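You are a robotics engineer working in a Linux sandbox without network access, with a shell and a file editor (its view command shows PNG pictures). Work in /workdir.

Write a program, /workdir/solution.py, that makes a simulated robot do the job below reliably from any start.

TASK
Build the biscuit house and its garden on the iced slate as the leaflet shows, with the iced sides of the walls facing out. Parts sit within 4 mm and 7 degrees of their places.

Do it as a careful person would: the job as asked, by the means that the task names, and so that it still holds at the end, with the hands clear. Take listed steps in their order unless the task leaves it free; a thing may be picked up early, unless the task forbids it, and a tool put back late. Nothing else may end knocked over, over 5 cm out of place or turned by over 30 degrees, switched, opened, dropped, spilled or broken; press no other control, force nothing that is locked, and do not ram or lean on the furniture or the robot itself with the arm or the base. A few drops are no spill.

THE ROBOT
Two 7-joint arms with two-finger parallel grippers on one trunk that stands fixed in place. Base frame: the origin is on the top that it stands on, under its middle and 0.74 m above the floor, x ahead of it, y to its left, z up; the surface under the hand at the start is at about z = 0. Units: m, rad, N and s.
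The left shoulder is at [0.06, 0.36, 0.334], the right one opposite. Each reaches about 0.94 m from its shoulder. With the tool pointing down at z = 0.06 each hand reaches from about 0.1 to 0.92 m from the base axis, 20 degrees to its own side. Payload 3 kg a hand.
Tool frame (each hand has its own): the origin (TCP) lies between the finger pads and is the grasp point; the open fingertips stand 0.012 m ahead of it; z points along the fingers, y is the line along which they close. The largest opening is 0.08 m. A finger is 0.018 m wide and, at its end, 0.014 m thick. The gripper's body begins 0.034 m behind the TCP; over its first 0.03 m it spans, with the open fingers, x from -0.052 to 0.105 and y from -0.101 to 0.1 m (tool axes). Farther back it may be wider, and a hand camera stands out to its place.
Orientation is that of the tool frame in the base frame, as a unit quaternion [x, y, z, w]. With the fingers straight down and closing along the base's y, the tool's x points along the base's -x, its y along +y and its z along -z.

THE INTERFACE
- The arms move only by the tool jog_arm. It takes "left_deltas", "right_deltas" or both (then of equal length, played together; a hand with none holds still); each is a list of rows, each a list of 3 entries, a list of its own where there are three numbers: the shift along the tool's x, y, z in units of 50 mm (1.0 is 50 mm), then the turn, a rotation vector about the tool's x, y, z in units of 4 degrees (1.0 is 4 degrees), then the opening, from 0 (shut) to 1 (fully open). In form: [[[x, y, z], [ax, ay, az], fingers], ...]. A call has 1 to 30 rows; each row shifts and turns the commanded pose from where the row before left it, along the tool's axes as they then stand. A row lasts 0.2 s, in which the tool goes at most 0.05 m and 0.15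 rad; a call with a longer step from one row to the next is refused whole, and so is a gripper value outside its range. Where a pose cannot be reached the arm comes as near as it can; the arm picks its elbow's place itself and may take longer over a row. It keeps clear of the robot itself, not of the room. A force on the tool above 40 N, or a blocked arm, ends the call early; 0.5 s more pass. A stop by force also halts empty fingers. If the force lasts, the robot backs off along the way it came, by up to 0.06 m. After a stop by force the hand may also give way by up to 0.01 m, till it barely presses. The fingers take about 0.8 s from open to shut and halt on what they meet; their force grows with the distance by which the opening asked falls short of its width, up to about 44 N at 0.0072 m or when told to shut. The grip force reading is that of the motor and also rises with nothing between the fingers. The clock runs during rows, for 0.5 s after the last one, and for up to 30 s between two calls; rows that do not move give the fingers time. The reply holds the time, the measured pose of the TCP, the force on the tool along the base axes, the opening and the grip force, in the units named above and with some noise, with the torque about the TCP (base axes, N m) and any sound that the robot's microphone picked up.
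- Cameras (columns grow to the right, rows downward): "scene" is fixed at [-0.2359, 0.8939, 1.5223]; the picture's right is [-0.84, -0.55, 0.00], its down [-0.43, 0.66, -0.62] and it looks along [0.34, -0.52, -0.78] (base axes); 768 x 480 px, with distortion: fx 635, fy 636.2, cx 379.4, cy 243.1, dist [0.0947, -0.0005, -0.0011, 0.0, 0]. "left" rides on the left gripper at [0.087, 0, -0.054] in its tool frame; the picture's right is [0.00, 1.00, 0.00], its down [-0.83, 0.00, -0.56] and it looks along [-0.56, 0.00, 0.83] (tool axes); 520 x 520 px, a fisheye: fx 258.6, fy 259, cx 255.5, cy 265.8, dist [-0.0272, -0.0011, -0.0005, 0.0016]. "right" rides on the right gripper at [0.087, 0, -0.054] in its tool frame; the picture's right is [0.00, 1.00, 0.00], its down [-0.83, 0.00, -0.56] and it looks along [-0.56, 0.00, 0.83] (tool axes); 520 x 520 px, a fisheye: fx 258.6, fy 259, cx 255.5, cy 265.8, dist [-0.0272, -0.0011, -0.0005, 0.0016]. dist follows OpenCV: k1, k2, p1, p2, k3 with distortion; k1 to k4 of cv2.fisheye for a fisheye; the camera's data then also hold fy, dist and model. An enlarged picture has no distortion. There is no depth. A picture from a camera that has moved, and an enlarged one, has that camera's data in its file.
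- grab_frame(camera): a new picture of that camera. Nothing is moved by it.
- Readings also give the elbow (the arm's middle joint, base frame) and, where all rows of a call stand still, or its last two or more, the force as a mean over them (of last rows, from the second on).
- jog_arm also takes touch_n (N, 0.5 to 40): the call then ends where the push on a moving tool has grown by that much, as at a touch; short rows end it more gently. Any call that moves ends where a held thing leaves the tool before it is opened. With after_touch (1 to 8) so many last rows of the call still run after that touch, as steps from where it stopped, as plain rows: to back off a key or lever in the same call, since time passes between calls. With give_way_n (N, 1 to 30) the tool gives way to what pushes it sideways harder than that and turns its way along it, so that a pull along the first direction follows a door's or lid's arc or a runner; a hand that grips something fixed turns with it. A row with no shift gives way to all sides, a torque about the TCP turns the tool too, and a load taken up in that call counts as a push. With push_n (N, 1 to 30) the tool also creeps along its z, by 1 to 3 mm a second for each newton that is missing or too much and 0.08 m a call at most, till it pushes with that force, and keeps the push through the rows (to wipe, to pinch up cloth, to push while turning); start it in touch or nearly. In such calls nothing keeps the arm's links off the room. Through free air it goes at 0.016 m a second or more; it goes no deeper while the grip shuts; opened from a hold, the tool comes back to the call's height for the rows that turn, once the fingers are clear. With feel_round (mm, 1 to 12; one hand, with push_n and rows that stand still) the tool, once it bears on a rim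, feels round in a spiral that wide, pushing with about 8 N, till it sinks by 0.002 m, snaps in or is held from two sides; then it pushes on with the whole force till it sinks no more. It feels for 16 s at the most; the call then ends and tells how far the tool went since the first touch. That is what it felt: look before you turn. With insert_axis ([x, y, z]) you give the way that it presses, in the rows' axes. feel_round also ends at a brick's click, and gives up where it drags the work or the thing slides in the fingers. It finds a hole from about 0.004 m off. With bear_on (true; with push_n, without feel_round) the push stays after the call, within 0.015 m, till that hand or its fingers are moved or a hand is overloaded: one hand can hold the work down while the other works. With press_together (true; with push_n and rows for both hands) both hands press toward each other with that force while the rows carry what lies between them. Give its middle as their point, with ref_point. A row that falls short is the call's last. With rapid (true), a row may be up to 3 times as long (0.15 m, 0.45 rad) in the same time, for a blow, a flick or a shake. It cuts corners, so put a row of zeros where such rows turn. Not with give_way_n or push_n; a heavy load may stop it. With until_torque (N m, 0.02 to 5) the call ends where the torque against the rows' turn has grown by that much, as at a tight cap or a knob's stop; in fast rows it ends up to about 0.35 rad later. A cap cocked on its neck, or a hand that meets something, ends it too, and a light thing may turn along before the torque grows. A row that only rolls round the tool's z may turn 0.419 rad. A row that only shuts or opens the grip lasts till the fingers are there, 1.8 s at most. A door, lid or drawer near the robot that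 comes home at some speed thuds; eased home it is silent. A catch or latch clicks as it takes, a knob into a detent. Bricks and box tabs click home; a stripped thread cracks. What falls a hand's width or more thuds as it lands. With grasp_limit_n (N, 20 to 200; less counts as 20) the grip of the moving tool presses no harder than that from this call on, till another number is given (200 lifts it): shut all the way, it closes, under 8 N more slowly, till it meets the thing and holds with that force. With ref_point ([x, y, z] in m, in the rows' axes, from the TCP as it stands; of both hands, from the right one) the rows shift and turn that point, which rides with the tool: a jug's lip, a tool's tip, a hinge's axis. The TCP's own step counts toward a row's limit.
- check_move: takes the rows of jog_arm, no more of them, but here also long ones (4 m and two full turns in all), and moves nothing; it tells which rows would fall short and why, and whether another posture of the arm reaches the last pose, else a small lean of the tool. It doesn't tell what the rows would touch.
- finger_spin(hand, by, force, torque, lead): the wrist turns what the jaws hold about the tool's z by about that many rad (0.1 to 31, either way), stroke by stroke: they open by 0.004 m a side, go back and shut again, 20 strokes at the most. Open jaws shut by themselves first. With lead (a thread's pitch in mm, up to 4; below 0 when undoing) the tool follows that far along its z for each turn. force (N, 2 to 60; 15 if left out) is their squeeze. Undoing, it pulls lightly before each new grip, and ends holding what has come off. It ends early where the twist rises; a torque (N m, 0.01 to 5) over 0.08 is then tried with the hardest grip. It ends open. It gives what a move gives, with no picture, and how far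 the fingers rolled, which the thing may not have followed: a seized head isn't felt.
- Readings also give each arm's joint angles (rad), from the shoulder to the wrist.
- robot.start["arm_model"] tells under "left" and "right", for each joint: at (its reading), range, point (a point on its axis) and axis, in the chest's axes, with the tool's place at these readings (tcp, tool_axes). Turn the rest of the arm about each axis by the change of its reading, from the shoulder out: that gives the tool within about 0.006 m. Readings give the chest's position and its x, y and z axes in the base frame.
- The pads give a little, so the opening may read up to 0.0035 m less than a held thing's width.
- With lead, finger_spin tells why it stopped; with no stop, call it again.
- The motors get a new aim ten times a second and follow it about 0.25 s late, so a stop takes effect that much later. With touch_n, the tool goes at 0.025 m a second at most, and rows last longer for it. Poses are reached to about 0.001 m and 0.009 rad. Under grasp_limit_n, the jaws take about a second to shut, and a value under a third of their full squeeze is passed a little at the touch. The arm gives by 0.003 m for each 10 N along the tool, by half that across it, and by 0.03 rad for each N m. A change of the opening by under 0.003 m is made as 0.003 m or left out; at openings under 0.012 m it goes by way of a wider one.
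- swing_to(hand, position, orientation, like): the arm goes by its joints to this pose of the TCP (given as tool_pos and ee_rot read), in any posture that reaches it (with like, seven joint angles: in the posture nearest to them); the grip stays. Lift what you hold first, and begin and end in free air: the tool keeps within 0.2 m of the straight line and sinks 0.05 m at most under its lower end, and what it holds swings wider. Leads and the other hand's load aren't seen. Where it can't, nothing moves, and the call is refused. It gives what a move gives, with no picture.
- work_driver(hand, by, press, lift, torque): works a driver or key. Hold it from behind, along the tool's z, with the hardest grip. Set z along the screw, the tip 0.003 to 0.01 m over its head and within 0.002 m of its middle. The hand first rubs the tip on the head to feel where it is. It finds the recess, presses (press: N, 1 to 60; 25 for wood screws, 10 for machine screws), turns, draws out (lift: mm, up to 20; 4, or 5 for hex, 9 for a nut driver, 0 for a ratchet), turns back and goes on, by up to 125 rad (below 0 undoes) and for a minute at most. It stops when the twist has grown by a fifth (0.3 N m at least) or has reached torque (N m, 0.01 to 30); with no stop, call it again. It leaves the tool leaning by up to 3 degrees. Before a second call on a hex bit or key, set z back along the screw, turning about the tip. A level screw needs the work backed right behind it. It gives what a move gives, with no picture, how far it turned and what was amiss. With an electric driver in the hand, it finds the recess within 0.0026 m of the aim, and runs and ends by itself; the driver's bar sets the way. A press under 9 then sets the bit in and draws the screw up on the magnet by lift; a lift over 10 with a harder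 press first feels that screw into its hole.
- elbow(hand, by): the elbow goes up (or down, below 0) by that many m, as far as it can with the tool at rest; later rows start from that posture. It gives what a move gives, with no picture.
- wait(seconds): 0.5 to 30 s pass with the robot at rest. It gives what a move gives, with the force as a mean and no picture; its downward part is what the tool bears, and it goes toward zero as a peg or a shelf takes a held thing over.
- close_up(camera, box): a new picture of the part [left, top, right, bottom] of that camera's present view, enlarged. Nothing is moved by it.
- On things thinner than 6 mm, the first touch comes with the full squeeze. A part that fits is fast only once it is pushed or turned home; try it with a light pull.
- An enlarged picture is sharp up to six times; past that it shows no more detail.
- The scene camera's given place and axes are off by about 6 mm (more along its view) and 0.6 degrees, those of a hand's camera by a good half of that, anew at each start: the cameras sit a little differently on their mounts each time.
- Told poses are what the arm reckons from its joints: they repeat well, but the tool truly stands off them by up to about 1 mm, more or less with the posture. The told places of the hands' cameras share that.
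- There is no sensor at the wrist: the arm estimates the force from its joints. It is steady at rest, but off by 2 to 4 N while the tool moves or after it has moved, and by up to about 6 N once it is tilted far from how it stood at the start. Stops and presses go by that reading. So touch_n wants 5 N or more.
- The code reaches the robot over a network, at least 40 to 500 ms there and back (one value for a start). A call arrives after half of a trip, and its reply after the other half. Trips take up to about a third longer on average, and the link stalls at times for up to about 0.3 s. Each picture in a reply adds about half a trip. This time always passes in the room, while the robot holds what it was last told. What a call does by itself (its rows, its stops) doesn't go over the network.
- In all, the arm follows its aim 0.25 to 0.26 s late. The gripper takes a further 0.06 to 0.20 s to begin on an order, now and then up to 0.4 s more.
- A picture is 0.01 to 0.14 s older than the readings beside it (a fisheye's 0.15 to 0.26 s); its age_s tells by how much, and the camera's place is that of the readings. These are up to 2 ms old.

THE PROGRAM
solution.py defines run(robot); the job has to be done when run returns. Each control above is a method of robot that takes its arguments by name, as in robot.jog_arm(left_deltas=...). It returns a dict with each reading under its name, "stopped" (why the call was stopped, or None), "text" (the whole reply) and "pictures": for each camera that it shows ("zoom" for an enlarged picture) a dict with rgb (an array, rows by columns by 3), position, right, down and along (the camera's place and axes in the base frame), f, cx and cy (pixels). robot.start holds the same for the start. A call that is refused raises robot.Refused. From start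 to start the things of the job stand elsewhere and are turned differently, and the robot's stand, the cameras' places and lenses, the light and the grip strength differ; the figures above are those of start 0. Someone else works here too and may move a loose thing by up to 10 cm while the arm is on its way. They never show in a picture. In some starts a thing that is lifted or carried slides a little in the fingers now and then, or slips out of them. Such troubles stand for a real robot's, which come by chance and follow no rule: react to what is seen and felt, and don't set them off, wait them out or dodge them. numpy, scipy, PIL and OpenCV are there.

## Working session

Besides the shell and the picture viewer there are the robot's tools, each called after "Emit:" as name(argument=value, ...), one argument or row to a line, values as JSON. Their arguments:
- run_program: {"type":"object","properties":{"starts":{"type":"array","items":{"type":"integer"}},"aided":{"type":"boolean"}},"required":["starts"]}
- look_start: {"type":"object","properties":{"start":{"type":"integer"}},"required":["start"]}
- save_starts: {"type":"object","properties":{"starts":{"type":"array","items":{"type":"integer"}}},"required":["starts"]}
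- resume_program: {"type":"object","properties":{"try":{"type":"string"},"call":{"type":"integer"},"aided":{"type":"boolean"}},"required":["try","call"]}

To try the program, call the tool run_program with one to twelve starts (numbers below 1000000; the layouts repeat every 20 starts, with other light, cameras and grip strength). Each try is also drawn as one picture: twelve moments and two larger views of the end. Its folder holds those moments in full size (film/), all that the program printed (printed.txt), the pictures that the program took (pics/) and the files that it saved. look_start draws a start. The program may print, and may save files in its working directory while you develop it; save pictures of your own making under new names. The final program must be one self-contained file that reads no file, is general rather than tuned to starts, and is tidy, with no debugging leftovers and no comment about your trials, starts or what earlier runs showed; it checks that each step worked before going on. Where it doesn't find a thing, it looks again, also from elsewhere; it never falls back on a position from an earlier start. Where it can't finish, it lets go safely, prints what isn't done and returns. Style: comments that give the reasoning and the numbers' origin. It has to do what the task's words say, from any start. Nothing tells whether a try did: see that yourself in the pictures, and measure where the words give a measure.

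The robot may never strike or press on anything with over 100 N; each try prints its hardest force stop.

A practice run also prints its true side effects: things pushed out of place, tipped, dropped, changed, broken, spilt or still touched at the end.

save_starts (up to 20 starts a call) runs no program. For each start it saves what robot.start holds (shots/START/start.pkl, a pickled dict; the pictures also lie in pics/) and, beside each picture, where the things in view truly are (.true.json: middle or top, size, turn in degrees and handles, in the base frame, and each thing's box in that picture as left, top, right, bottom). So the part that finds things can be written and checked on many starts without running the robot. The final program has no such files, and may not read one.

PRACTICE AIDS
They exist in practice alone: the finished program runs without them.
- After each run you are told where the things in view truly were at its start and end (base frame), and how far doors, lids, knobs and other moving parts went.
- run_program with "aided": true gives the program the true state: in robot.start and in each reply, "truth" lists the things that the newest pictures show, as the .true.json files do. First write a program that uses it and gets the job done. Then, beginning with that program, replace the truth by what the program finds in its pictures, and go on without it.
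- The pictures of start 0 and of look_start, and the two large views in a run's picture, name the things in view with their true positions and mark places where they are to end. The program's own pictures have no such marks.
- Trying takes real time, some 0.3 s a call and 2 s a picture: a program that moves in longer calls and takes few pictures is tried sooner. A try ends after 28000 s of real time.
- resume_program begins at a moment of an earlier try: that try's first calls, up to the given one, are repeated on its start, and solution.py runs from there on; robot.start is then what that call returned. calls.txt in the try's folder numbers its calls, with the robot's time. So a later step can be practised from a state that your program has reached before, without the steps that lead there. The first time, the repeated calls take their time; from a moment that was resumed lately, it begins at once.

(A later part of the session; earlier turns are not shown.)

View /workdir/runs/018_start30/film.png

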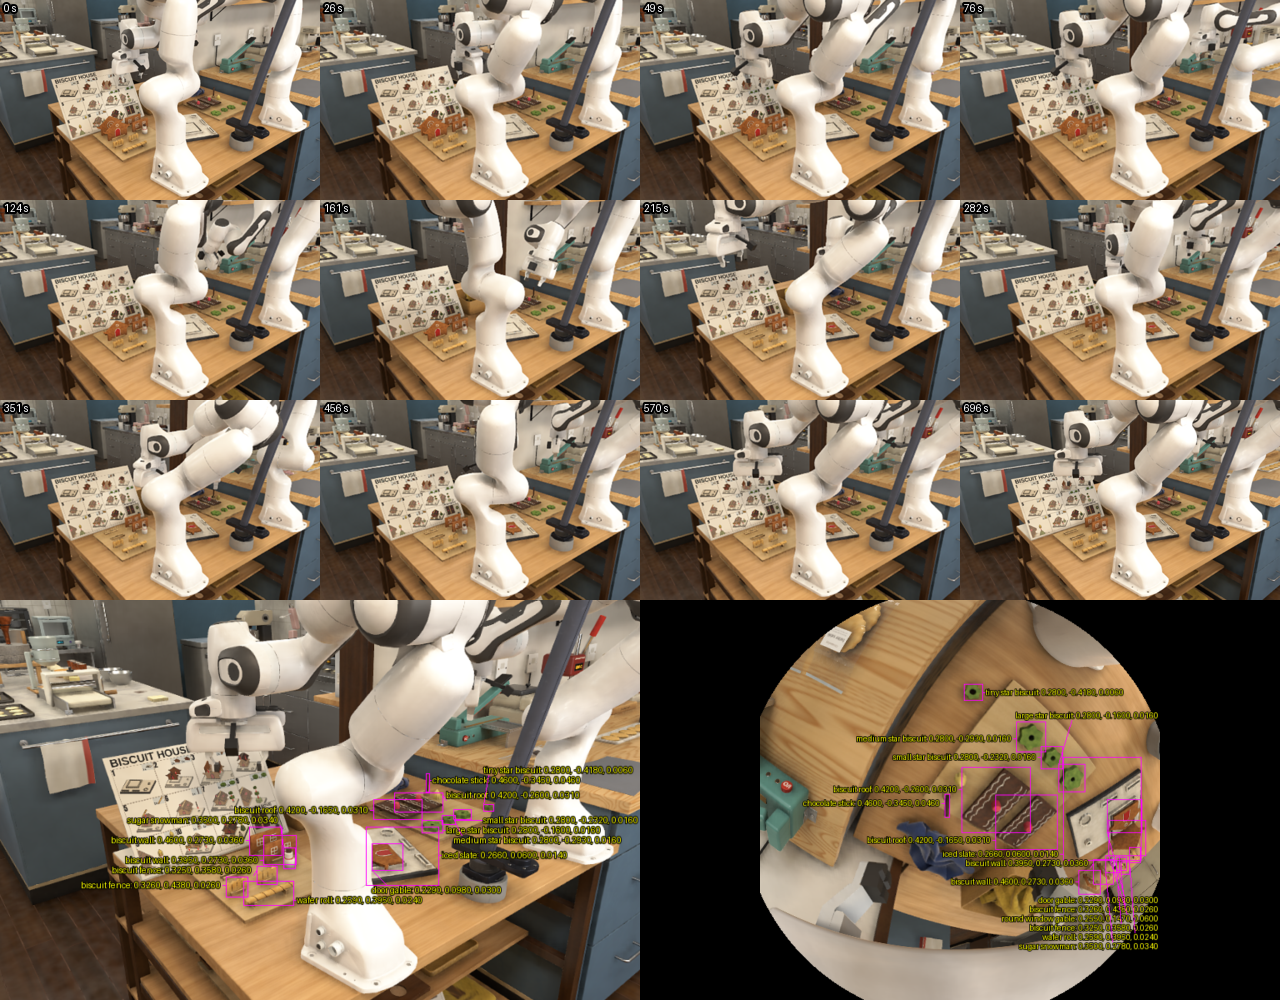

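```bash
cd /workdir; wc -l src/*.py dev/*.py; cat src/a_head.py src/b_shapes.py
```

```text
   102 src/a_head.py
   330 src/b_shapes.py
    99 src/c_kin.py
   142 src/d_view.py
   131 src/e_arm.py
   212 src/f_slate.py
   343 src/g_parts.py
   185 src/h_paths.py
   143 src/i_grasps.py
   282 src/j_looking.py
   364 src/k_building.py
    79 dev/base.py
    64 dev/dry.py
    16 dev/e1.py
    36 dev/e2.py
    23 dev/e3.py
    26 dev/e4.py
    48 dev/e5.py
    29 dev/e6.py
    35 dev/e7.py
    12 dev/e8.py
    26 dev/e9.py
     4 dev/ed.py
    64 dev/hooks.py
    33 dev/kin.py
    19 dev/lg.py
   142 dev/lib.py
    17 dev/mont.py
   287 dev/p1.py
    16 dev/p2.py
    13 dev/skip.py
  1968 dev/sol011.py
     9 dev/t1.py
    13 dev/t10.py
    14 dev/t11.py
    30 dev/t12.py
     7 dev/t13.py
    14 dev/t14.py
    32 dev/t15.py
    19 dev/t16.py
     9 dev/t17.py
    54 dev/t2.py
    20 dev/t20.py
    24 dev/t21.py
    19 dev/t22.py
    10 dev/t23.py
    30 dev/t24.py
    18 dev/t25.py
    15 dev/t3.py
    16 dev/t30.py
     9 dev/t31.py
    19 dev/t32.py
    11 dev/t33.py
    18 dev/t34.py
    18 dev/t35.py
     8 dev/t36.py
     9 dev/t37.py
    15 dev/t38.py
    16 dev/t4.py
     7 dev/t40.py
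     4 dev/t41.py
    38 dev/t42.py
    19 dev/t43.py
    15 dev/t44.py
    18 dev/t45.py
     7 dev/t46.py
    13 dev/t47.py
    14 dev/t48.py
    10 dev/t5.py
     6 dev/t50.py
    28 dev/t51.py
    12 dev/t52.py
     7 dev/t53.py
    19 dev/t54.py
    48 dev/t55.py
    20 dev/t56.py
    10 dev/t57.py
     7 dev/t58.py
    11 dev/t59.py
    35 dev/t6.py
    76 dev/vis.py
  6190 total
"""Builds the biscuit house and its garden on the iced slate, in the leaflet's order.

The hand cameras are first calibrated on the slate. Every part is then found by its colour,
measured by fitting its outline, taken with a grasp that suits both its rack and its place,
measured again in the fingers together with the slate, and lowered under a force guard.
Lengths are in m, angles in rad, poses are 4x4 matrices in the base frame.
"""
import functools
import itertools
import math
from math import pi, radians

import cv2
import numpy as np
from numpy.linalg import inv, norm
from scipy.ndimage import maximum_filter1d
from scipy.optimize import least_squares
from scipy.spatial.transform import Rotation

HANDS = ("left", "right")
OTHER = {"left": "right", "right": "left"}
X, Y, Z = np.eye(3)


class Trouble(Exception):
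    """A step did not work; the caller looks again and retries, or gives the part up."""


def note(*words):
    pass


keep = show = note


# ---------------------------------------------------------------- poses

def shift(x=0.0, y=0.0, z=0.0):
    T = np.eye(4)
    T[:3, 3] = x, y, z
    return T


def turn(rotvec):
    T = np.eye(4)
    T[:3, :3] = Rotation.from_rotvec(rotvec).as_matrix()
    return T


def planar(x, y, z, yaw=0.0):
    return shift(x, y, z) @ turn(yaw * Z)


def raised(pose, height):
    return shift(z=height) @ pose


def apply(T, points):
    return np.asarray(points, float) @ T[:3, :3].T + T[:3, 3]


def rotvec_of(T):
    return Rotation.from_matrix(T[:3, :3]).as_rotvec()


def yaw_of(T):
    return math.atan2(T[1, 0], T[0, 0])


def unit(v):
    return v / (norm(v, axis=-1, keepdims=True) + 1e-12)


def level(heading):
    return np.array([math.cos(heading), math.sin(heading), 0.0])


def tool_down(heading, lean=0.0):
    """Fingers down, the camera looking along `heading`; a lean above 0 tips the wrist that way."""
    return turn(heading * Z) @ turn((pi + lean) * Y)


def nudge(six):
    """The pose for a shift (first three numbers) and a rotation vector (last three)."""
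    return shift(*six[:3]) @ turn(six[3:])


def blend(A, B, share):
    """The pose that lies so far on the straight way from A to B."""
    T = A @ turn(share * rotvec_of(inv(A) @ B))
    T[:3, 3] += share * (B[:3, 3] - A[:3, 3])
    return T


def apart(A, B):
    """Distance and angle between two poses."""
    return norm(A[:3, 3] - B[:3, 3]), norm(rotvec_of(inv(A) @ B))


def is_within(errors, limits):
    return all(error < limit for error, limit in zip(errors, limits))


# ---------------------------------------------------------------- solids, for clearance and sight

class Solids:
    """Boxes and upright cylinders: a pose, half sizes and a flag for round ones each."""

    def __init__(self, poses=(), halves=(), rounds=()):
        self.poses = np.reshape(poses, (-1, 4, 4))
        self.halves = np.reshape(halves, (-1, 3))
        self.rounds = np.array(rounds, bool)

    def __add__(self, other):
        return Solids(np.r_[self.poses, other.poses], np.r_[self.halves, other.halves],
                      np.r_[self.rounds, other.rounds])

    def at(self, T):
        return Solids(T @ self.poses, self.halves, self.rounds)

    def grown(self, by):
        return Solids(self.poses, self.halves + by, self.rounds)

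    def only(self, keep):
        return Solids(self.poses[keep], self.halves[keep], self.rounds[keep])

    def near(self, point, reach):
        return self.only(self.distances(point[None])[:, 0] < reach)

    def beyond(self, point, reach):
        return self.only(self.distances(point[None])[:, 0] >= reach)

    def above(self, height):
        """The solids that reach higher than this."""
        return self.only(self.poses[:, 2, 3] + (np.abs(self.poses[:, 2, :3]) * self.halves).sum(1) > height)

    def _local(self, points):
        return (points - self.poses[:, None, :3, 3]) @ self.poses[:, :3, :3]

    def distances(self, points):
        """Signed distance of every point (columns) from every solid (rows)."""
        local = np.abs(self._local(points))
        local[self.rounds, :, 0] = np.hypot(local[self.rounds, :, 0], local[self.rounds, :, 1])
        local[self.rounds, :, 1] = 0
        over = local - self.halves[:, None]
        x, y, z = over[..., 0], over[..., 1], over[..., 2]
        out = np.sqrt(np.maximum(x, 0) ** 2 + np.maximum(y, 0) ** 2 + np.maximum(z, 0) ** 2)
        return out + np.minimum(np.maximum(np.maximum(x, y), z), 0)

    def distance(self, points):
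        flat = np.reshape(points, (-1, 3))
        return self.distances(flat).min(0, initial=1.0).reshape(np.shape(points)[:-1])

    def hide(self, eye, points, grow=0.001):
        """Which points are hidden from the eye (slab test; the last 2 mm of a ray don't count)."""
        start = self._local(eye[None])
        step = self._local(points - 0.002 * unit(points - eye)) - start + 1e-12
        half = self.halves[:, None] + grow
        a, b = (-half - start) / step, (half - start) / step
        enter, leave = np.minimum(a, b).max(2), np.maximum(a, b).min(2)
        return ((enter < leave) & (enter < 1) & (leave > 0)).any(0)

    def skin(self, spacing):
        """Points all over the solids' faces."""
        out = []
        for T, half, is_round in zip(self.poses, self.halves, self.rounds):
            axes = [np.linspace(-1, 1, int(2 * h / spacing) + 2) for h in half]
            grid = np.stack(np.meshgrid(*axes), -1).reshape(-1, 3)
            grid = grid[np.abs(grid).max(1) > 0.999]
            if is_round:
                grid[:, :2] /= np.maximum(norm(grid[:, :2], axis=1, keepdims=True), 1)
            out.append(apply(T, grid * half))
        return np.concatenate(out)


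def box(x, y, z, is_round=False):
    """A box from its ranges; a single number r stands for -r to r."""
    spans = np.array([(-s, s) if np.isscalar(s) else sorted(s) for s in (x, y, z)], float)
    return Solids([shift(*spans.mean(1))], [np.diff(spans)[:, 0] / 2], [is_round])


def post(radius, z):
    return box(radius, radius, z, True)


def union(solids):
    return sum(solids, Solids())


# The hand in its tool frame, measured on one hand with the other's camera. It lies within the
# robot's data (body from 0.034 behind the TCP, x -0.052 to 0.105, y +-0.101).
PALM = box(0.024, 0.101, (-0.034, -0.055)) + box(0.031, 0.102, (-0.055, -0.100))
HAND_BODY = union([
    PALM,
    box((-0.053, -0.024), 0.019, (-0.042, -0.084)),                             # box on its back
    box((0.074, 0.110), 0.016, (-0.046, -0.084)),                               # camera
    box((0.030, 0.075), 0.010, (-0.066, -0.100)),                               # camera stalk
    box(0.046, 0.095, (-0.100, -0.150))])                                       # flange
PAD_MIDDLE, PAD_END = 0.0035, 0.012     # the pads run from -0.005 to 0.012 along the tool
MAX_GAP = 0.08


def fingers(gap):
    """Both fingers: a pad 16 mm thick, then a shank that slants outwards."""
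    steps = [(0.009, 0.0, 0.016, (-0.005, PAD_END)), (0.010, 0.008, 0.022, (-0.014, -0.005)),
             (0.011, 0.011, 0.027, (-0.034, -0.014))]
    return union(box(x, (side * (gap / 2 + a), side * (gap / 2 + b)), z)
                 for side in (1, -1) for x, a, b, z in steps)


@functools.cache
def finger_skin(gap, spacing=0.004):
    return fingers(gap).skin(spacing)


BODY_SKIN = HAND_BODY.skin(0.009)
COARSE_BODY_SKIN = HAND_BODY.skin(0.035)


# ---------------------------------------------------------------- the parts

class Mesh:
    """Lofts (stacks of anticlockwise rings) with points along their edges, to predict outlines."""

    def __init__(self, lofts, spacing=0.002):
        self.faces = []
        for rings in map(np.array, lofts):
            self.faces += [rings[0][::-1], rings[-1]]
            for low, high in zip(rings, rings[1:]):
                self.faces += [np.array([low[i - 1], low[i], high[i], high[i - 1]])
                               for i in range(len(low))]
        edges = {}
        for face in self.faces:
            normal = unit(np.cross(face, np.roll(face, -1, 0)).sum(0))
            for a, b in zip(face, np.roll(face, -1, 0)):
                edges.setdefault(tuple(sorted([tuple(a), tuple(b)])), []).append(normal)
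        rows = []
        for (a, b), normals in edges.items():
            a, b = np.array(a), np.array(b)
            n = max(1, round(norm(b - a) / spacing))
            rows += [[a + (b - a) * (i + 0.5) / n, unit(b - a), *normals] for i in range(n)]
        self.points, self.tangents, self.normals_a, self.normals_b = np.swapaxes(rows, 0, 1)


def lathe(profile, section=(1.0,) * 24):
    """Rings for (radius, height) pairs; `section` scales the radius round the circle."""
    angles = np.arange(len(section)) * 2 * pi / len(section)
    ring = np.c_[np.cos(angles) * section, np.sin(angles) * section, 0 * angles]
    return [r * ring + z * Z for r, z in profile]


def slab(right_half, thickness):
    """An upright biscuit from the right half of its outline (x, z)."""
    outline = list(right_half) + [(-x, z) for x, z in reversed(right_half) if x > 0]
    return [[(x, y, z) for x, z in outline] for y in (thickness / 2, -thickness / 2)]


class Kind:
    """What is known of one sort of part. Its frame has the origin under its middle and z up;
    the icing of a wall or gable is on its -y side.

    grips: (heading, point between the pads, width there, cost). turns: the angles about its z that
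    leave it looking the same. leans: those of the tool, in degrees, that suit it. rack: what holds
    it on its board, so high above that as `rest` says; a part without one may lie about anywhere.
    """

    def __init__(self, name, colours, lofts, solids, grips, turns, leans, rack=None, rest=0.0):
        self.name, self.colours, self.mesh, self.solids = name, colours, Mesh(lofts), solids
        self.grips, self.turns, self.leans = grips, turns, np.radians(leans)
        self.is_loose, self.is_round = rack is None, len(turns) > 6
        self.rack, self.rest = rack or Solids(), rest
        self.skin = solids.skin(0.012)
        self.middle = (self.mesh.points.max(0) + self.mesh.points.min(0)) / 2
        self.radius = norm(self.mesh.points - self.middle, axis=1).max()
        # It is looked for near its top, where neighbours hide least of it.
        self.slice = 0.008 if self.is_loose else 0.8 * self.mesh.points[:, 2].max()


def around(n):
    return np.arange(n) * 2 * pi / n


def grips(headings, height, width, x=0.0, cost=0.0):
    return [(h, np.array([x, 0.0, height]), width, cost + 10 * abs(x)) for h in headings]


def rails(half_length):
    return box(half_length, 0.009, (0, 0.008))


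# All sizes below were read off close-ups from several sides, to about 0.3 mm.
ROOF_PITCH = radians(35)
GABLE_OUTLINE = [(0.050, 0), (0.050, 0.036), (0.065, 0.0445), (0.0695, 0.051), (0.0655, 0.0545),
                 (0.0605, 0.048), (0.003, 0.088)]
GABLE_SOLIDS = union([box(0.050, 0.003, (0, 0.055)), box(0.0695, 0.003, (0.040, 0.0545))] + [
    box((0, side * 0.069), 0.003, (-0.030, 0)).at(shift(z=0.089) @ turn(side * ROOF_PITCH * Y))
    for side in (1, -1)])
FENCE_OUTLINE = [(0.025, 0)] + [(0.025 - 0.00625 * i, 0.032 if i % 2 else 0.027) for i in range(5)]
STAR_SECTION = (1.0, 0.925, 0.832, 0.795, 0.832, 0.925) * 6     # every 10 degrees, a point on +x
STAR_THICKNESS = 0.011
TIP_SECTION = (1.0, 0.88) * 8
ALONG_X = turn(pi / 2 * Y)
WIDE_LEANS, SMALL_LEANS = range(-30, 60, 10), range(-30, 40, 10)


def gable(name):
    return Kind(name, "biscuit", [slab(GABLE_OUTLINE, 0.006)], GABLE_SOLIDS,
                grips(around(2), 0.078, 0.006), [0.0], SMALL_LEANS, rails(0.03))


def star(name, radius):
    # It is best taken across two valleys, where flat pads centre it; else it may turn in the grip.
    askew = [a for i, a in enumerate(around(24)) if i % 4]
    return Kind(name, "green", [lathe([(radius, 0), (radius, STAR_THICKNESS)], STAR_SECTION)],
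                post(0.92 * radius, (0, STAR_THICKNESS)),
                grips(around(6), 0.0105, 1.73 * radius) + grips(askew, 0.0105, 1.97 * radius, cost=2.0),
                around(6), WIDE_LEANS)


DOOR_GABLE, WINDOW_GABLE = gable("door gable"), gable("round window gable")
WALL = Kind("wall", "biscuit", [slab([(0.046, 0), (0.046, 0.052)], 0.006)], box(0.046, 0.003, (0, 0.052)),
            [g for x in (0, -0.015, 0.015) for g in grips(around(2), 0.046, 0.006, x)], [0.0], SMALL_LEANS,
            rails(0.03))
ROOF = Kind("roof", "chocolate",
            [[[(0.035, -0.065, z), (0.035, 0.065, z), (-0.035, 0.065, z), (-0.035, -0.065, z)]
              for z in (0, 0.006)]],
            box(0.035, 0.065, (0, 0.006)) + post(0.009, (0.006, 0.026)),
            grips(around(8), 0.017, 0.018), around(2), (-30, -15, 0, 15, 30),
            box(0.035, 0.065, (-0.008, 0)), rest=0.008)
# Points and tangents of the four scalloped lines of icing on a roof, which show better than its edges.
ROOF_PIPING = np.swapaxes([[(side * (x + 0.004 * math.sin(a % pi)), 0.02 * a / pi, 0.0065),
                            unit(np.array([side * 0.004 * math.cos(a % pi), 0.02 / pi, 0]))]
                           for side in (1, -1) for x in (0.016, 0.028) for a in np.arange(-23.5, 24) * pi / 8], 0, 1)
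ROLL = Kind("wafer roll", "wafer",
            [[apply(shift(z=0.007) @ ALONG_X, r) for r in lathe([(0.007, -0.06), (0.007, 0.06)])]],
            post(0.007, (-0.06, 0.06)).at(shift(z=0.007) @ ALONG_X),
            [g for x in (0, -0.022, 0.022, -0.055, 0.055) for g in grips(around(2), 0.012, 0.014, x)],
            around(2), WIDE_LEANS,
            union(box(0.004, 0.013, (-0.007, 0.005)).at(shift(x)) for x in (-0.04, 0.04)), rest=0.007)
STICK = Kind("chocolate stick", "chocolate", [lathe([(0.004, 0), (0.004, 0.071), (0.003, 0.072)])],
             post(0.004, (0, 0.072)), grips(around(12), 0.058, 0.008), around(12), SMALL_LEANS,
             post(0.011, (0, 0.015)))
STARS = [star("large star", 0.0285), star("medium star", 0.0235), star("small star", 0.0185),
         star("tiny star", 0.0135)]
TIP = Kind("meringue tip", "meringue",
           [lathe([(0.0103, 0), (0.0103, 0.016)], TIP_SECTION), lathe([(0.0095, 0.0161), (0.001, 0.033)])],
           post(0.010, (0, 0.020)) + post(0.006, (0.020, 0.033)),
           grips(around(16), 0.0105, 0.020), around(16), WIDE_LEANS)
SNOWMAN = Kind("snowman", "sugar red chocolate",
               [lathe([(0.0135, 0), (0.0135, 0.018), (0.011, 0.023), (0.010, 0.026), (0.010, 0.0365),
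                       (0.0078, 0.040), (0.007, 0.0401), (0.006, 0.048)])],
               post(0.0135, (0, 0.024)) + post(0.010, (0.024, 0.040)) + post(0.007, (0.040, 0.048)),
               grips(around(12), 0.035, 0.020), around(12), WIDE_LEANS)
# A fence is taken by its ends, askew where room is short: across its faces the palm would meet the roof.
FENCE = Kind("fence", "wafer", [slab(FENCE_OUTLINE, 0.006)], box(0.025, 0.003, (0, 0.032)),
             [g for a in np.radians([0, -10, 10, -20, 20]) for height in (0.0235, 0.028)
              for g in grips(around(2) + pi / 2 + a, height, 0.050, cost=5 * abs(a) + 100 * (height - 0.0235))],
             around(2), range(-30, 35, 5), rails(0.018))

# The slate's frame: origin under its middle, x along its long side, the fences on its -y side.
SLATE_HALF, SLATE_TOP = (0.130, 0.100), 0.012
ICING_HALF, ICING_TOP = (0.1253, 0.0954), 0.015
SEAT = 0.016        # the floor of the grooves and sockets
HOUSE, FLOOR_HALF, RAIL_TOP = (-0.042, 0.026), (0.0429, 0.0465), 0.025
SOCKET, SOCKET_TOP, SOCKET_BORE = (0.090, 0.030), 0.028, 0.0042
RING, RING_TOP, RING_BORE = (0.085, -0.062), 0.021, 0.0142
FENCE_SLOTS, FENCE_SLOT_HALF, FENCE_RAIL_TOP = [(-0.088, -0.080), (0.004, -0.080)], (0.0253, 0.0032), 0.023
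SLATE_SOLIDS = union([box(*SLATE_HALF, (0, ICING_TOP)),
                      box(0.056, 0.059, (ICING_TOP, RAIL_TOP)).at(shift(*HOUSE)),
                      post(0.011, (ICING_TOP, SOCKET_TOP)).at(shift(*SOCKET)),
                      post(0.019, (ICING_TOP, RING_TOP)).at(shift(*RING))]
                     + [box(0.031, 0.009, (ICING_TOP, FENCE_RAIL_TOP)).at(shift(*s)) for s in FENCE_SLOTS])
BOARD_HALF, BOARD_TOP = (0.140, 0.130), 0.010


HOVER = 0.012       # a held part is measured so far above the mouth of its place
STICK_TOP = SEAT + 0.072


class Place:
    """Where a part belongs on the slate, and its way there: it is measured at the first pose,
    lined up 3 mm over the mouth, which lies `depth` above its seat, and let go `drop` above that."""

    def __init__(self, kind, pose, depth, drop=0.0):
        self.kind, self.pose = kind, pose
        self.part, self.is_done = None, False       # what sits there, and whether it sits well enough
        self.way = [raised(pose, height) for height in (depth + HOVER, depth + 0.003, drop)]
        self.is_slot = abs(pose[2, 3] - SEAT) < 1e-6
        self.is_in_tree = math.dist(pose[:2, 3], SOCKET) < 1e-6
        self.failures = []      # the arms and grasps with which it could not be filled
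        self.mendings = self.drags = 0


def wall_place(house, side):
    # A wall has only 0.5 mm of play between the gables, whose edges are 60 mm high there. So it
    # goes down between them askew, which leaves 3 mm, and is straightened over its groove.
    place = Place(WALL, house @ planar(side * 0.0466, 0, 0, side * pi / 2), RAIL_TOP - SEAT)
    askew = house @ planar(side * 0.028, 0, 0, side * pi / 2 + radians(23))
    place.way[:1] = [raised(askew, 0.095), raised(askew, 0.020)]
    return place


def roof_place(house, side):
    # A roof's lower edge rests in the corner of the gables' hooks, which are 8 mm high. It comes
    # down 3 mm uphill of them, and is let go 1 mm from them and 1 mm above the gables.
    slope = house @ shift(side * 0.0605, 0, 0.048) @ turn(side * ROOF_PITCH * Y)
    place = Place(ROOF, slope @ shift(-side * 0.035), 0)
    place.way = [place.pose @ shift(-side * uphill, 0, above)
                 for uphill, above in ((0.003, 0.018), (0.003, 0.004), (0.001, 0.001))]
    return place


def tree_place(kind, tier):
    # The palm, 48 mm above a held star's underside, must stay 4 mm over the stick's top:
    # the lowest stars slide down the rest by themselves.
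    seat = SOCKET_TOP + tier * STAR_THICKNESS
    return Place(kind, shift(*SOCKET, seat), STICK_TOP - seat, max(0.0007, STICK_TOP - 0.044 - seat))


def leaflet():
    """The places in the order of the leaflet's steps 2 to 10 (step 1 is the slate itself)."""
    house, groove = shift(*HOUSE, SEAT), RAIL_TOP - SEAT
    return [[Place(WINDOW_GABLE, house @ planar(0, 0.0501, 0, pi), groove),
             Place(DOOR_GABLE, house @ planar(0, -0.0501, 0), groove)],
            [wall_place(house, side) for side in (1, -1)],
            [roof_place(house, side) for side in (1, -1)],
            # The roll lies in the notch between the roofs; the fingertips must stay above them.
            [Place(ROLL, house @ planar(0, 0, 0.0888, pi / 2), 0.005, 0.0025)],
            [Place(STICK, shift(*SOCKET, SEAT), SOCKET_TOP - SEAT)],
            *([tree_place(kind, tier)] for tier, kind in enumerate(STARS + [TIP])),
            [Place(FENCE, shift(*slot, SEAT), FENCE_RAIL_TOP - SEAT) for slot in FENCE_SLOTS]
            + [Place(SNOWMAN, shift(*RING, SEAT), RING_TOP - SEAT)]]
```

```bash
cd /workdir; cat src/e_arm.py dev/hooks.py dev/mk.sh
```

```text
# ---------------------------------------------------------------- the robot's controls

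ROW_SHIFT, ROW_TURN = 0.05, radians(4)      # the units of jog_arm's rows
FAST, SLOW, CREEP = 0.03, 0.004, 0.001      # m per row of 0.2 s
GUARD = 7.0         # N; the force reading wanders by up to 4 N while the arm moves
GRIP_FORCE = 20     # N; the gentlest grip there is, as everything here is food


class Arm:
    """One arm's state and its moves. Moves are made relative to the measured pose, which takes
    out the offset of about 1 mm between the commanded pose and the reached one."""

    def __init__(self, hand, robot, arms):
        self.hand, self.robot, self.arms = hand, robot, arms
        self.kinematics = Kinematics(hand, robot.start)
        self.side = np.sign(self.kinematics.shoulder[1])
        self.read(robot.start)
        self.eye = Eye(robot.start["pictures"][hand], self.pose)
        self.opening = min(self.gap, MAX_GAP)
        self.load = None        # the part in the fingers
        self.grasp = None       # the tool's pose in that part's frame
        self.held_gap = None    # what the fingers read when they took it

    @property
    def other(self):
        return self.arms[OTHER[self.hand]]

    def read(self, reply):
        if self.hand + "_tool_pos" in reply:
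            self.pose = shift(*reply[self.hand + "_tool_pos"])
            self.pose[:3, :3] = Rotation.from_quat(reply[self.hand + "_ee_rot"]).as_matrix()
            self.joints = np.array(reply[self.hand + "_joint angles"], float)
            self.gap = float(reply[self.hand + "_finger_gap"])

    def call(self, control, **arguments):
        reply = getattr(self.robot, control)(**arguments)
        for arm in self.arms.values():
            arm.read(reply)
        for arm in self.arms.values():
            # Fingers that have closed further than a turned star would let them have lost their part.
            if arm.load and arm.gap < 0.5 * arm.held_gap:
                arm.load = None
                raise Trouble("it slipped out of the fingers")
        return reply

    def bodies(self, joints=None):
        """Hand and links as solids; a link's sphere becomes a cube a little smaller than it."""
        tools, spheres = self.kinematics.forward(self.joints if joints is None else joints)
        links = Solids([shift(*c) for c in spheres[0]], np.outer(0.9 * RADII, np.ones(3)), 0 * RADII)
        return (HAND_BODY + fingers(self.gap)).at(tools[0]) + links

    def rows(self, poses, pace):
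        """Rows along straight pieces through these poses; a turn counts with a lever of 0.1 m."""
        rows, last = [], self.pose
        for start, end in zip([self.pose] + poses, poses):
            length, angle = apart(start, end)
            count = math.ceil(max(length / pace, angle / min(10 * pace, 0.14), 1e-6))
            for i in range(1, count + 1):
                pose = blend(start, end, i / count)
                step, last = inv(last) @ pose, pose
                rows.append([(step[:3, 3] / ROW_SHIFT).tolist(), (rotvec_of(step) / ROW_TURN).tolist(),
                             self.opening / MAX_GAP])
        return rows

    def move(self, *poses, pace=FAST, guard=None):
        """Goes through the poses; tells whether it got to the last one without being stopped."""
        rows = self.rows(list(poses), pace)
        options = {"touch_n": guard} if guard else {}
        for first in range(0, len(rows), 30):
            reply = self.call("jog_arm", **{self.hand + "_deltas": rows[first:first + 30]}, **options)
            if reply["stopped"]:
                note("stopped", self.hand, reply["stopped"], np.round(self.pose[:3, 3] - poses[-1][:3, 3], 4))
                return False
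        length, angle = apart(self.pose, poses[-1])
        return length < 0.006 and angle < radians(3)

    def settle(self, pose, within=0.0004):
        """Removes what is left of the error. The joints stick and slip by about 0.3 mm, so a whole
        correction would overshoot."""
        for _ in range(3):
            if is_within(apart(self.pose, pose), (within, radians(0.35))):
                break
            self.move(blend(self.pose, pose, 0.7), pace=SLOW)

    def feel_in(self):
        """Presses a jammed part down in a spiral of 2 mm, until it finds its slot and is home."""
        still = [[0, 0, 0], [0, 0, 0], self.opening / MAX_GAP]
        reply = self.call("jog_arm", **{self.hand + "_deltas": [still] * 2}, push_n=6, feel_round=2,
                          insert_axis=(-self.pose[2, :3]).tolist())
        note("  felt", reply["text"].splitlines()[-2:])

    def swing(self, joints):
        """Goes to a posture by the joints; gives False if the robot finds no way there."""
        pose, before = self.kinematics.forward(joints)[0][0], self.joints
        try:
            reply = self.call("swing_to", hand=self.hand, position=pose[:3, 3].tolist(), like=joints.tolist(),
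                              orientation=Rotation.from_matrix(pose[:3, :3]).as_quat().tolist())
        except self.robot.Refused as refusal:
            note("refused", refusal, self.hand, self.joints, joints, self.other.joints)
            return False
        if reply["stopped"]:
            back = np.clip(before - self.joints, -0.08, 0.08)
            self.move(self.kinematics.forward(self.joints + back)[0][0])
            raise Trouble("the %s arm was stopped on its way" % self.hand)
        return True

    def rest(self):
        """After a swing the arm still creeps by up to 1 mm for half a second."""
        self.call("wait", seconds=0.5)

    def set_fingers(self, opening):
        self.opening = float(np.clip(opening, 0, MAX_GAP))
        still = [[0, 0, 0], [0, 0, 0], self.opening / MAX_GAP]
        self.call("jog_arm", **{self.hand + "_deltas": [still] * 4}, grasp_limit_n=GRIP_FORCE)

    def open_wide(self):
        """Takes the fingers out of the middle of the camera's picture."""
        if self.opening < MAX_GAP:
            self.set_fingers(MAX_GAP)

    def snap(self, points=None):
        """A picture, enlarged to these points unless they fill most of the fisheye anyway."""
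        box = None if points is None else self.eye.box_round(points, self.pose)
        if box is None or box[2] - box[0] > 360:
            picture = self.call("grab_frame", camera=self.hand)["pictures"][self.hand]
        else:
            picture = self.call("close_up", camera=self.hand, box=box)["pictures"]["zoom"]
        own_hand = (PALM + fingers(self.gap)).at(self.pose)
        return View(picture, self.eye, own_hand + self.bodies().beyond(self.pose[:3, 3], 0.25) + MAST
                    + self.other.bodies())


# ---- development hooks
import pickle,time,traceback,os
np.set_printoptions(precision=4,suppress=True,linewidth=200)
LOG=open('log.txt','w');CALLS=[0];T0=time.time();CLOCK=[0]
os.makedirs('k',exist_ok=True)
TROUBLES=[0]
def note(*w):
    TROUBLES[0]+=w[0]=='TROUBLE'
    print('%4d'%CALLS[0],*w,file=LOG,flush=True)
def show(T): return '['+' '.join('%.1f'%v for v in np.r_[T[:3,3]*1000,np.degrees(rotvec_of(T))])+']'
def freeze(v): return {k:x for k,x in v.__dict__.items() if k not in('open_pixels','colour_odds')}|{'lens':v.lens.__dict__,'eye':{k:x for k,x in v.eye.__dict__.items() if k!='lens'},'robot_bodies':v.robot_bodies.__dict__,'rgb':cv2.imencode('.png',v.rgb)[1]}
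def keep(tag,kind,pose,views,solids):
    pickle.dump((tag,kind.name,pose,[freeze(v) for v in views],solids.__dict__),open('k/%04d_%s_%s.pkl'%(CALLS[0],tag,kind.name.replace(' ','')),'wb'))
TRACE=open('trace.txt','w')
USUAL=('clock','left_','right_','chest','stops so far','left joints allow','right joints allow')
CAP=[5200];MAXT=[4]
class Cap(BaseException): pass
_call=Arm.call
def call(self,control,**a):
    CALLS[0]+=1
    if time.time()-T0>CAP[0] or TROUBLES[0]>MAXT[0]: raise Cap()
    try: r=_call(self,control,**a)
    except Trouble:
        note('SLIP at',control,self.hand,show(self.pose),'other',show(self.other.pose),'clock',CLOCK[0]);raise
    CLOCK[0]=r.get('clock',CLOCK[0])
    odd=[l for l in r['text'].splitlines() if not l.startswith(USUAL)]
    print(CALLS[0],CLOCK[0],round(time.time()-T0),control,self.hand,show(self.pose),self.joints,a.get('like') and np.array(a['like']),self.gap,r.get(self.hand+'_ft_force'),odd if control not in('close_up','grab_frame') else '',file=TRACE,flush=True)
    if control not in('close_up','grab_frame','check_move') and odd: note('   !!',control,self.hand,' | '.join(odd)[:330],'F',r.get(self.hand+'_ft_force'),'gap',self.gap)
    return r
Arm.call=call
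_read=Scene.read_bench
def read_bench(self,views):
    keep('survey',WALL,self.slate,views,self.part_solids());_read(self,views)
Scene.read_bench=read_bench
def all_places(b): return b.places
def dump_state(b):
    s=b.scene;P=all_places(b)
    pickle.dump(dict(eyes=[(a.eye.correction,a.eye.white) for a in b.arms],slate=s.slate,boards=s.boards,racks=s.racks.__dict__,room=s.room.__dict__,area=s.area,joints=[a.joints for a in b.arms],
        parts=[(p.kind.name,p.pose,P.index(p.place) if p.place in P else None) for p in s.parts],done=[p.part is not None for p in P]),open('k/%04d_state.pkl'%CALLS[0],'wb'))
def load_state(b,f):
    d=pickle.load(open(f,'rb'));s=b.scene;P=all_places(b);K={p.kind.name:p.kind for p in P}
    for a,e in zip(b.arms,d['eyes']):a.eye.correction,a.eye.white=e
    s.slate,s.boards,s.area=d['slate'],d['boards'],d['area'];s.racks=Solids();s.racks.__dict__.update(d['racks']);s.room=Solids();s.room.__dict__.update(d['room'])
    s.parts=[]
    for p,x in zip(P,d['done']):p.part=x or None
    for n,T,i in d['parts']:
        p=Part(K[n],T);s.parts.append(p)
        if i is not None:p.place=P[i];P[i].part=p;P[i].is_done=True
    return d
_fill=Builder.fill
def fill(self,place):
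    dump_state(self);note('== FILL',place.kind.name,'clock',CLOCK[0],'real',round(time.time()-T0));return _fill(self,place)
Builder.fill=fill
def layout(robot):
    return min(range(20),key=lambda n:norm(np.subtract(pickle.load(open('/workdir/shots/%d/start.pkl'%n,'rb'))['left_tool_pos'],robot.start['left_tool_pos'])))
_run=run
def run(robot):
    note('cwd',os.getcwd(),'layout',int(os.getcwd().split('start')[-1].split('_')[0])%20)
    try:_run(robot)
    except Cap: note('CAP');print('dev cap')
    except Exception: note(traceback.format_exc());print(traceback.format_exc()[-600:])
    note('END real',round(time.time()-T0),'cpu',round(time.process_time()))
cd /workdir && cat src/*.py dev/hooks.py $1 > solution.py && python -c "import ast;ast.parse(open('solution.py').read())" && python -m pyflakes solution.py 2>/dev/null | grep -v redefinition | head
```

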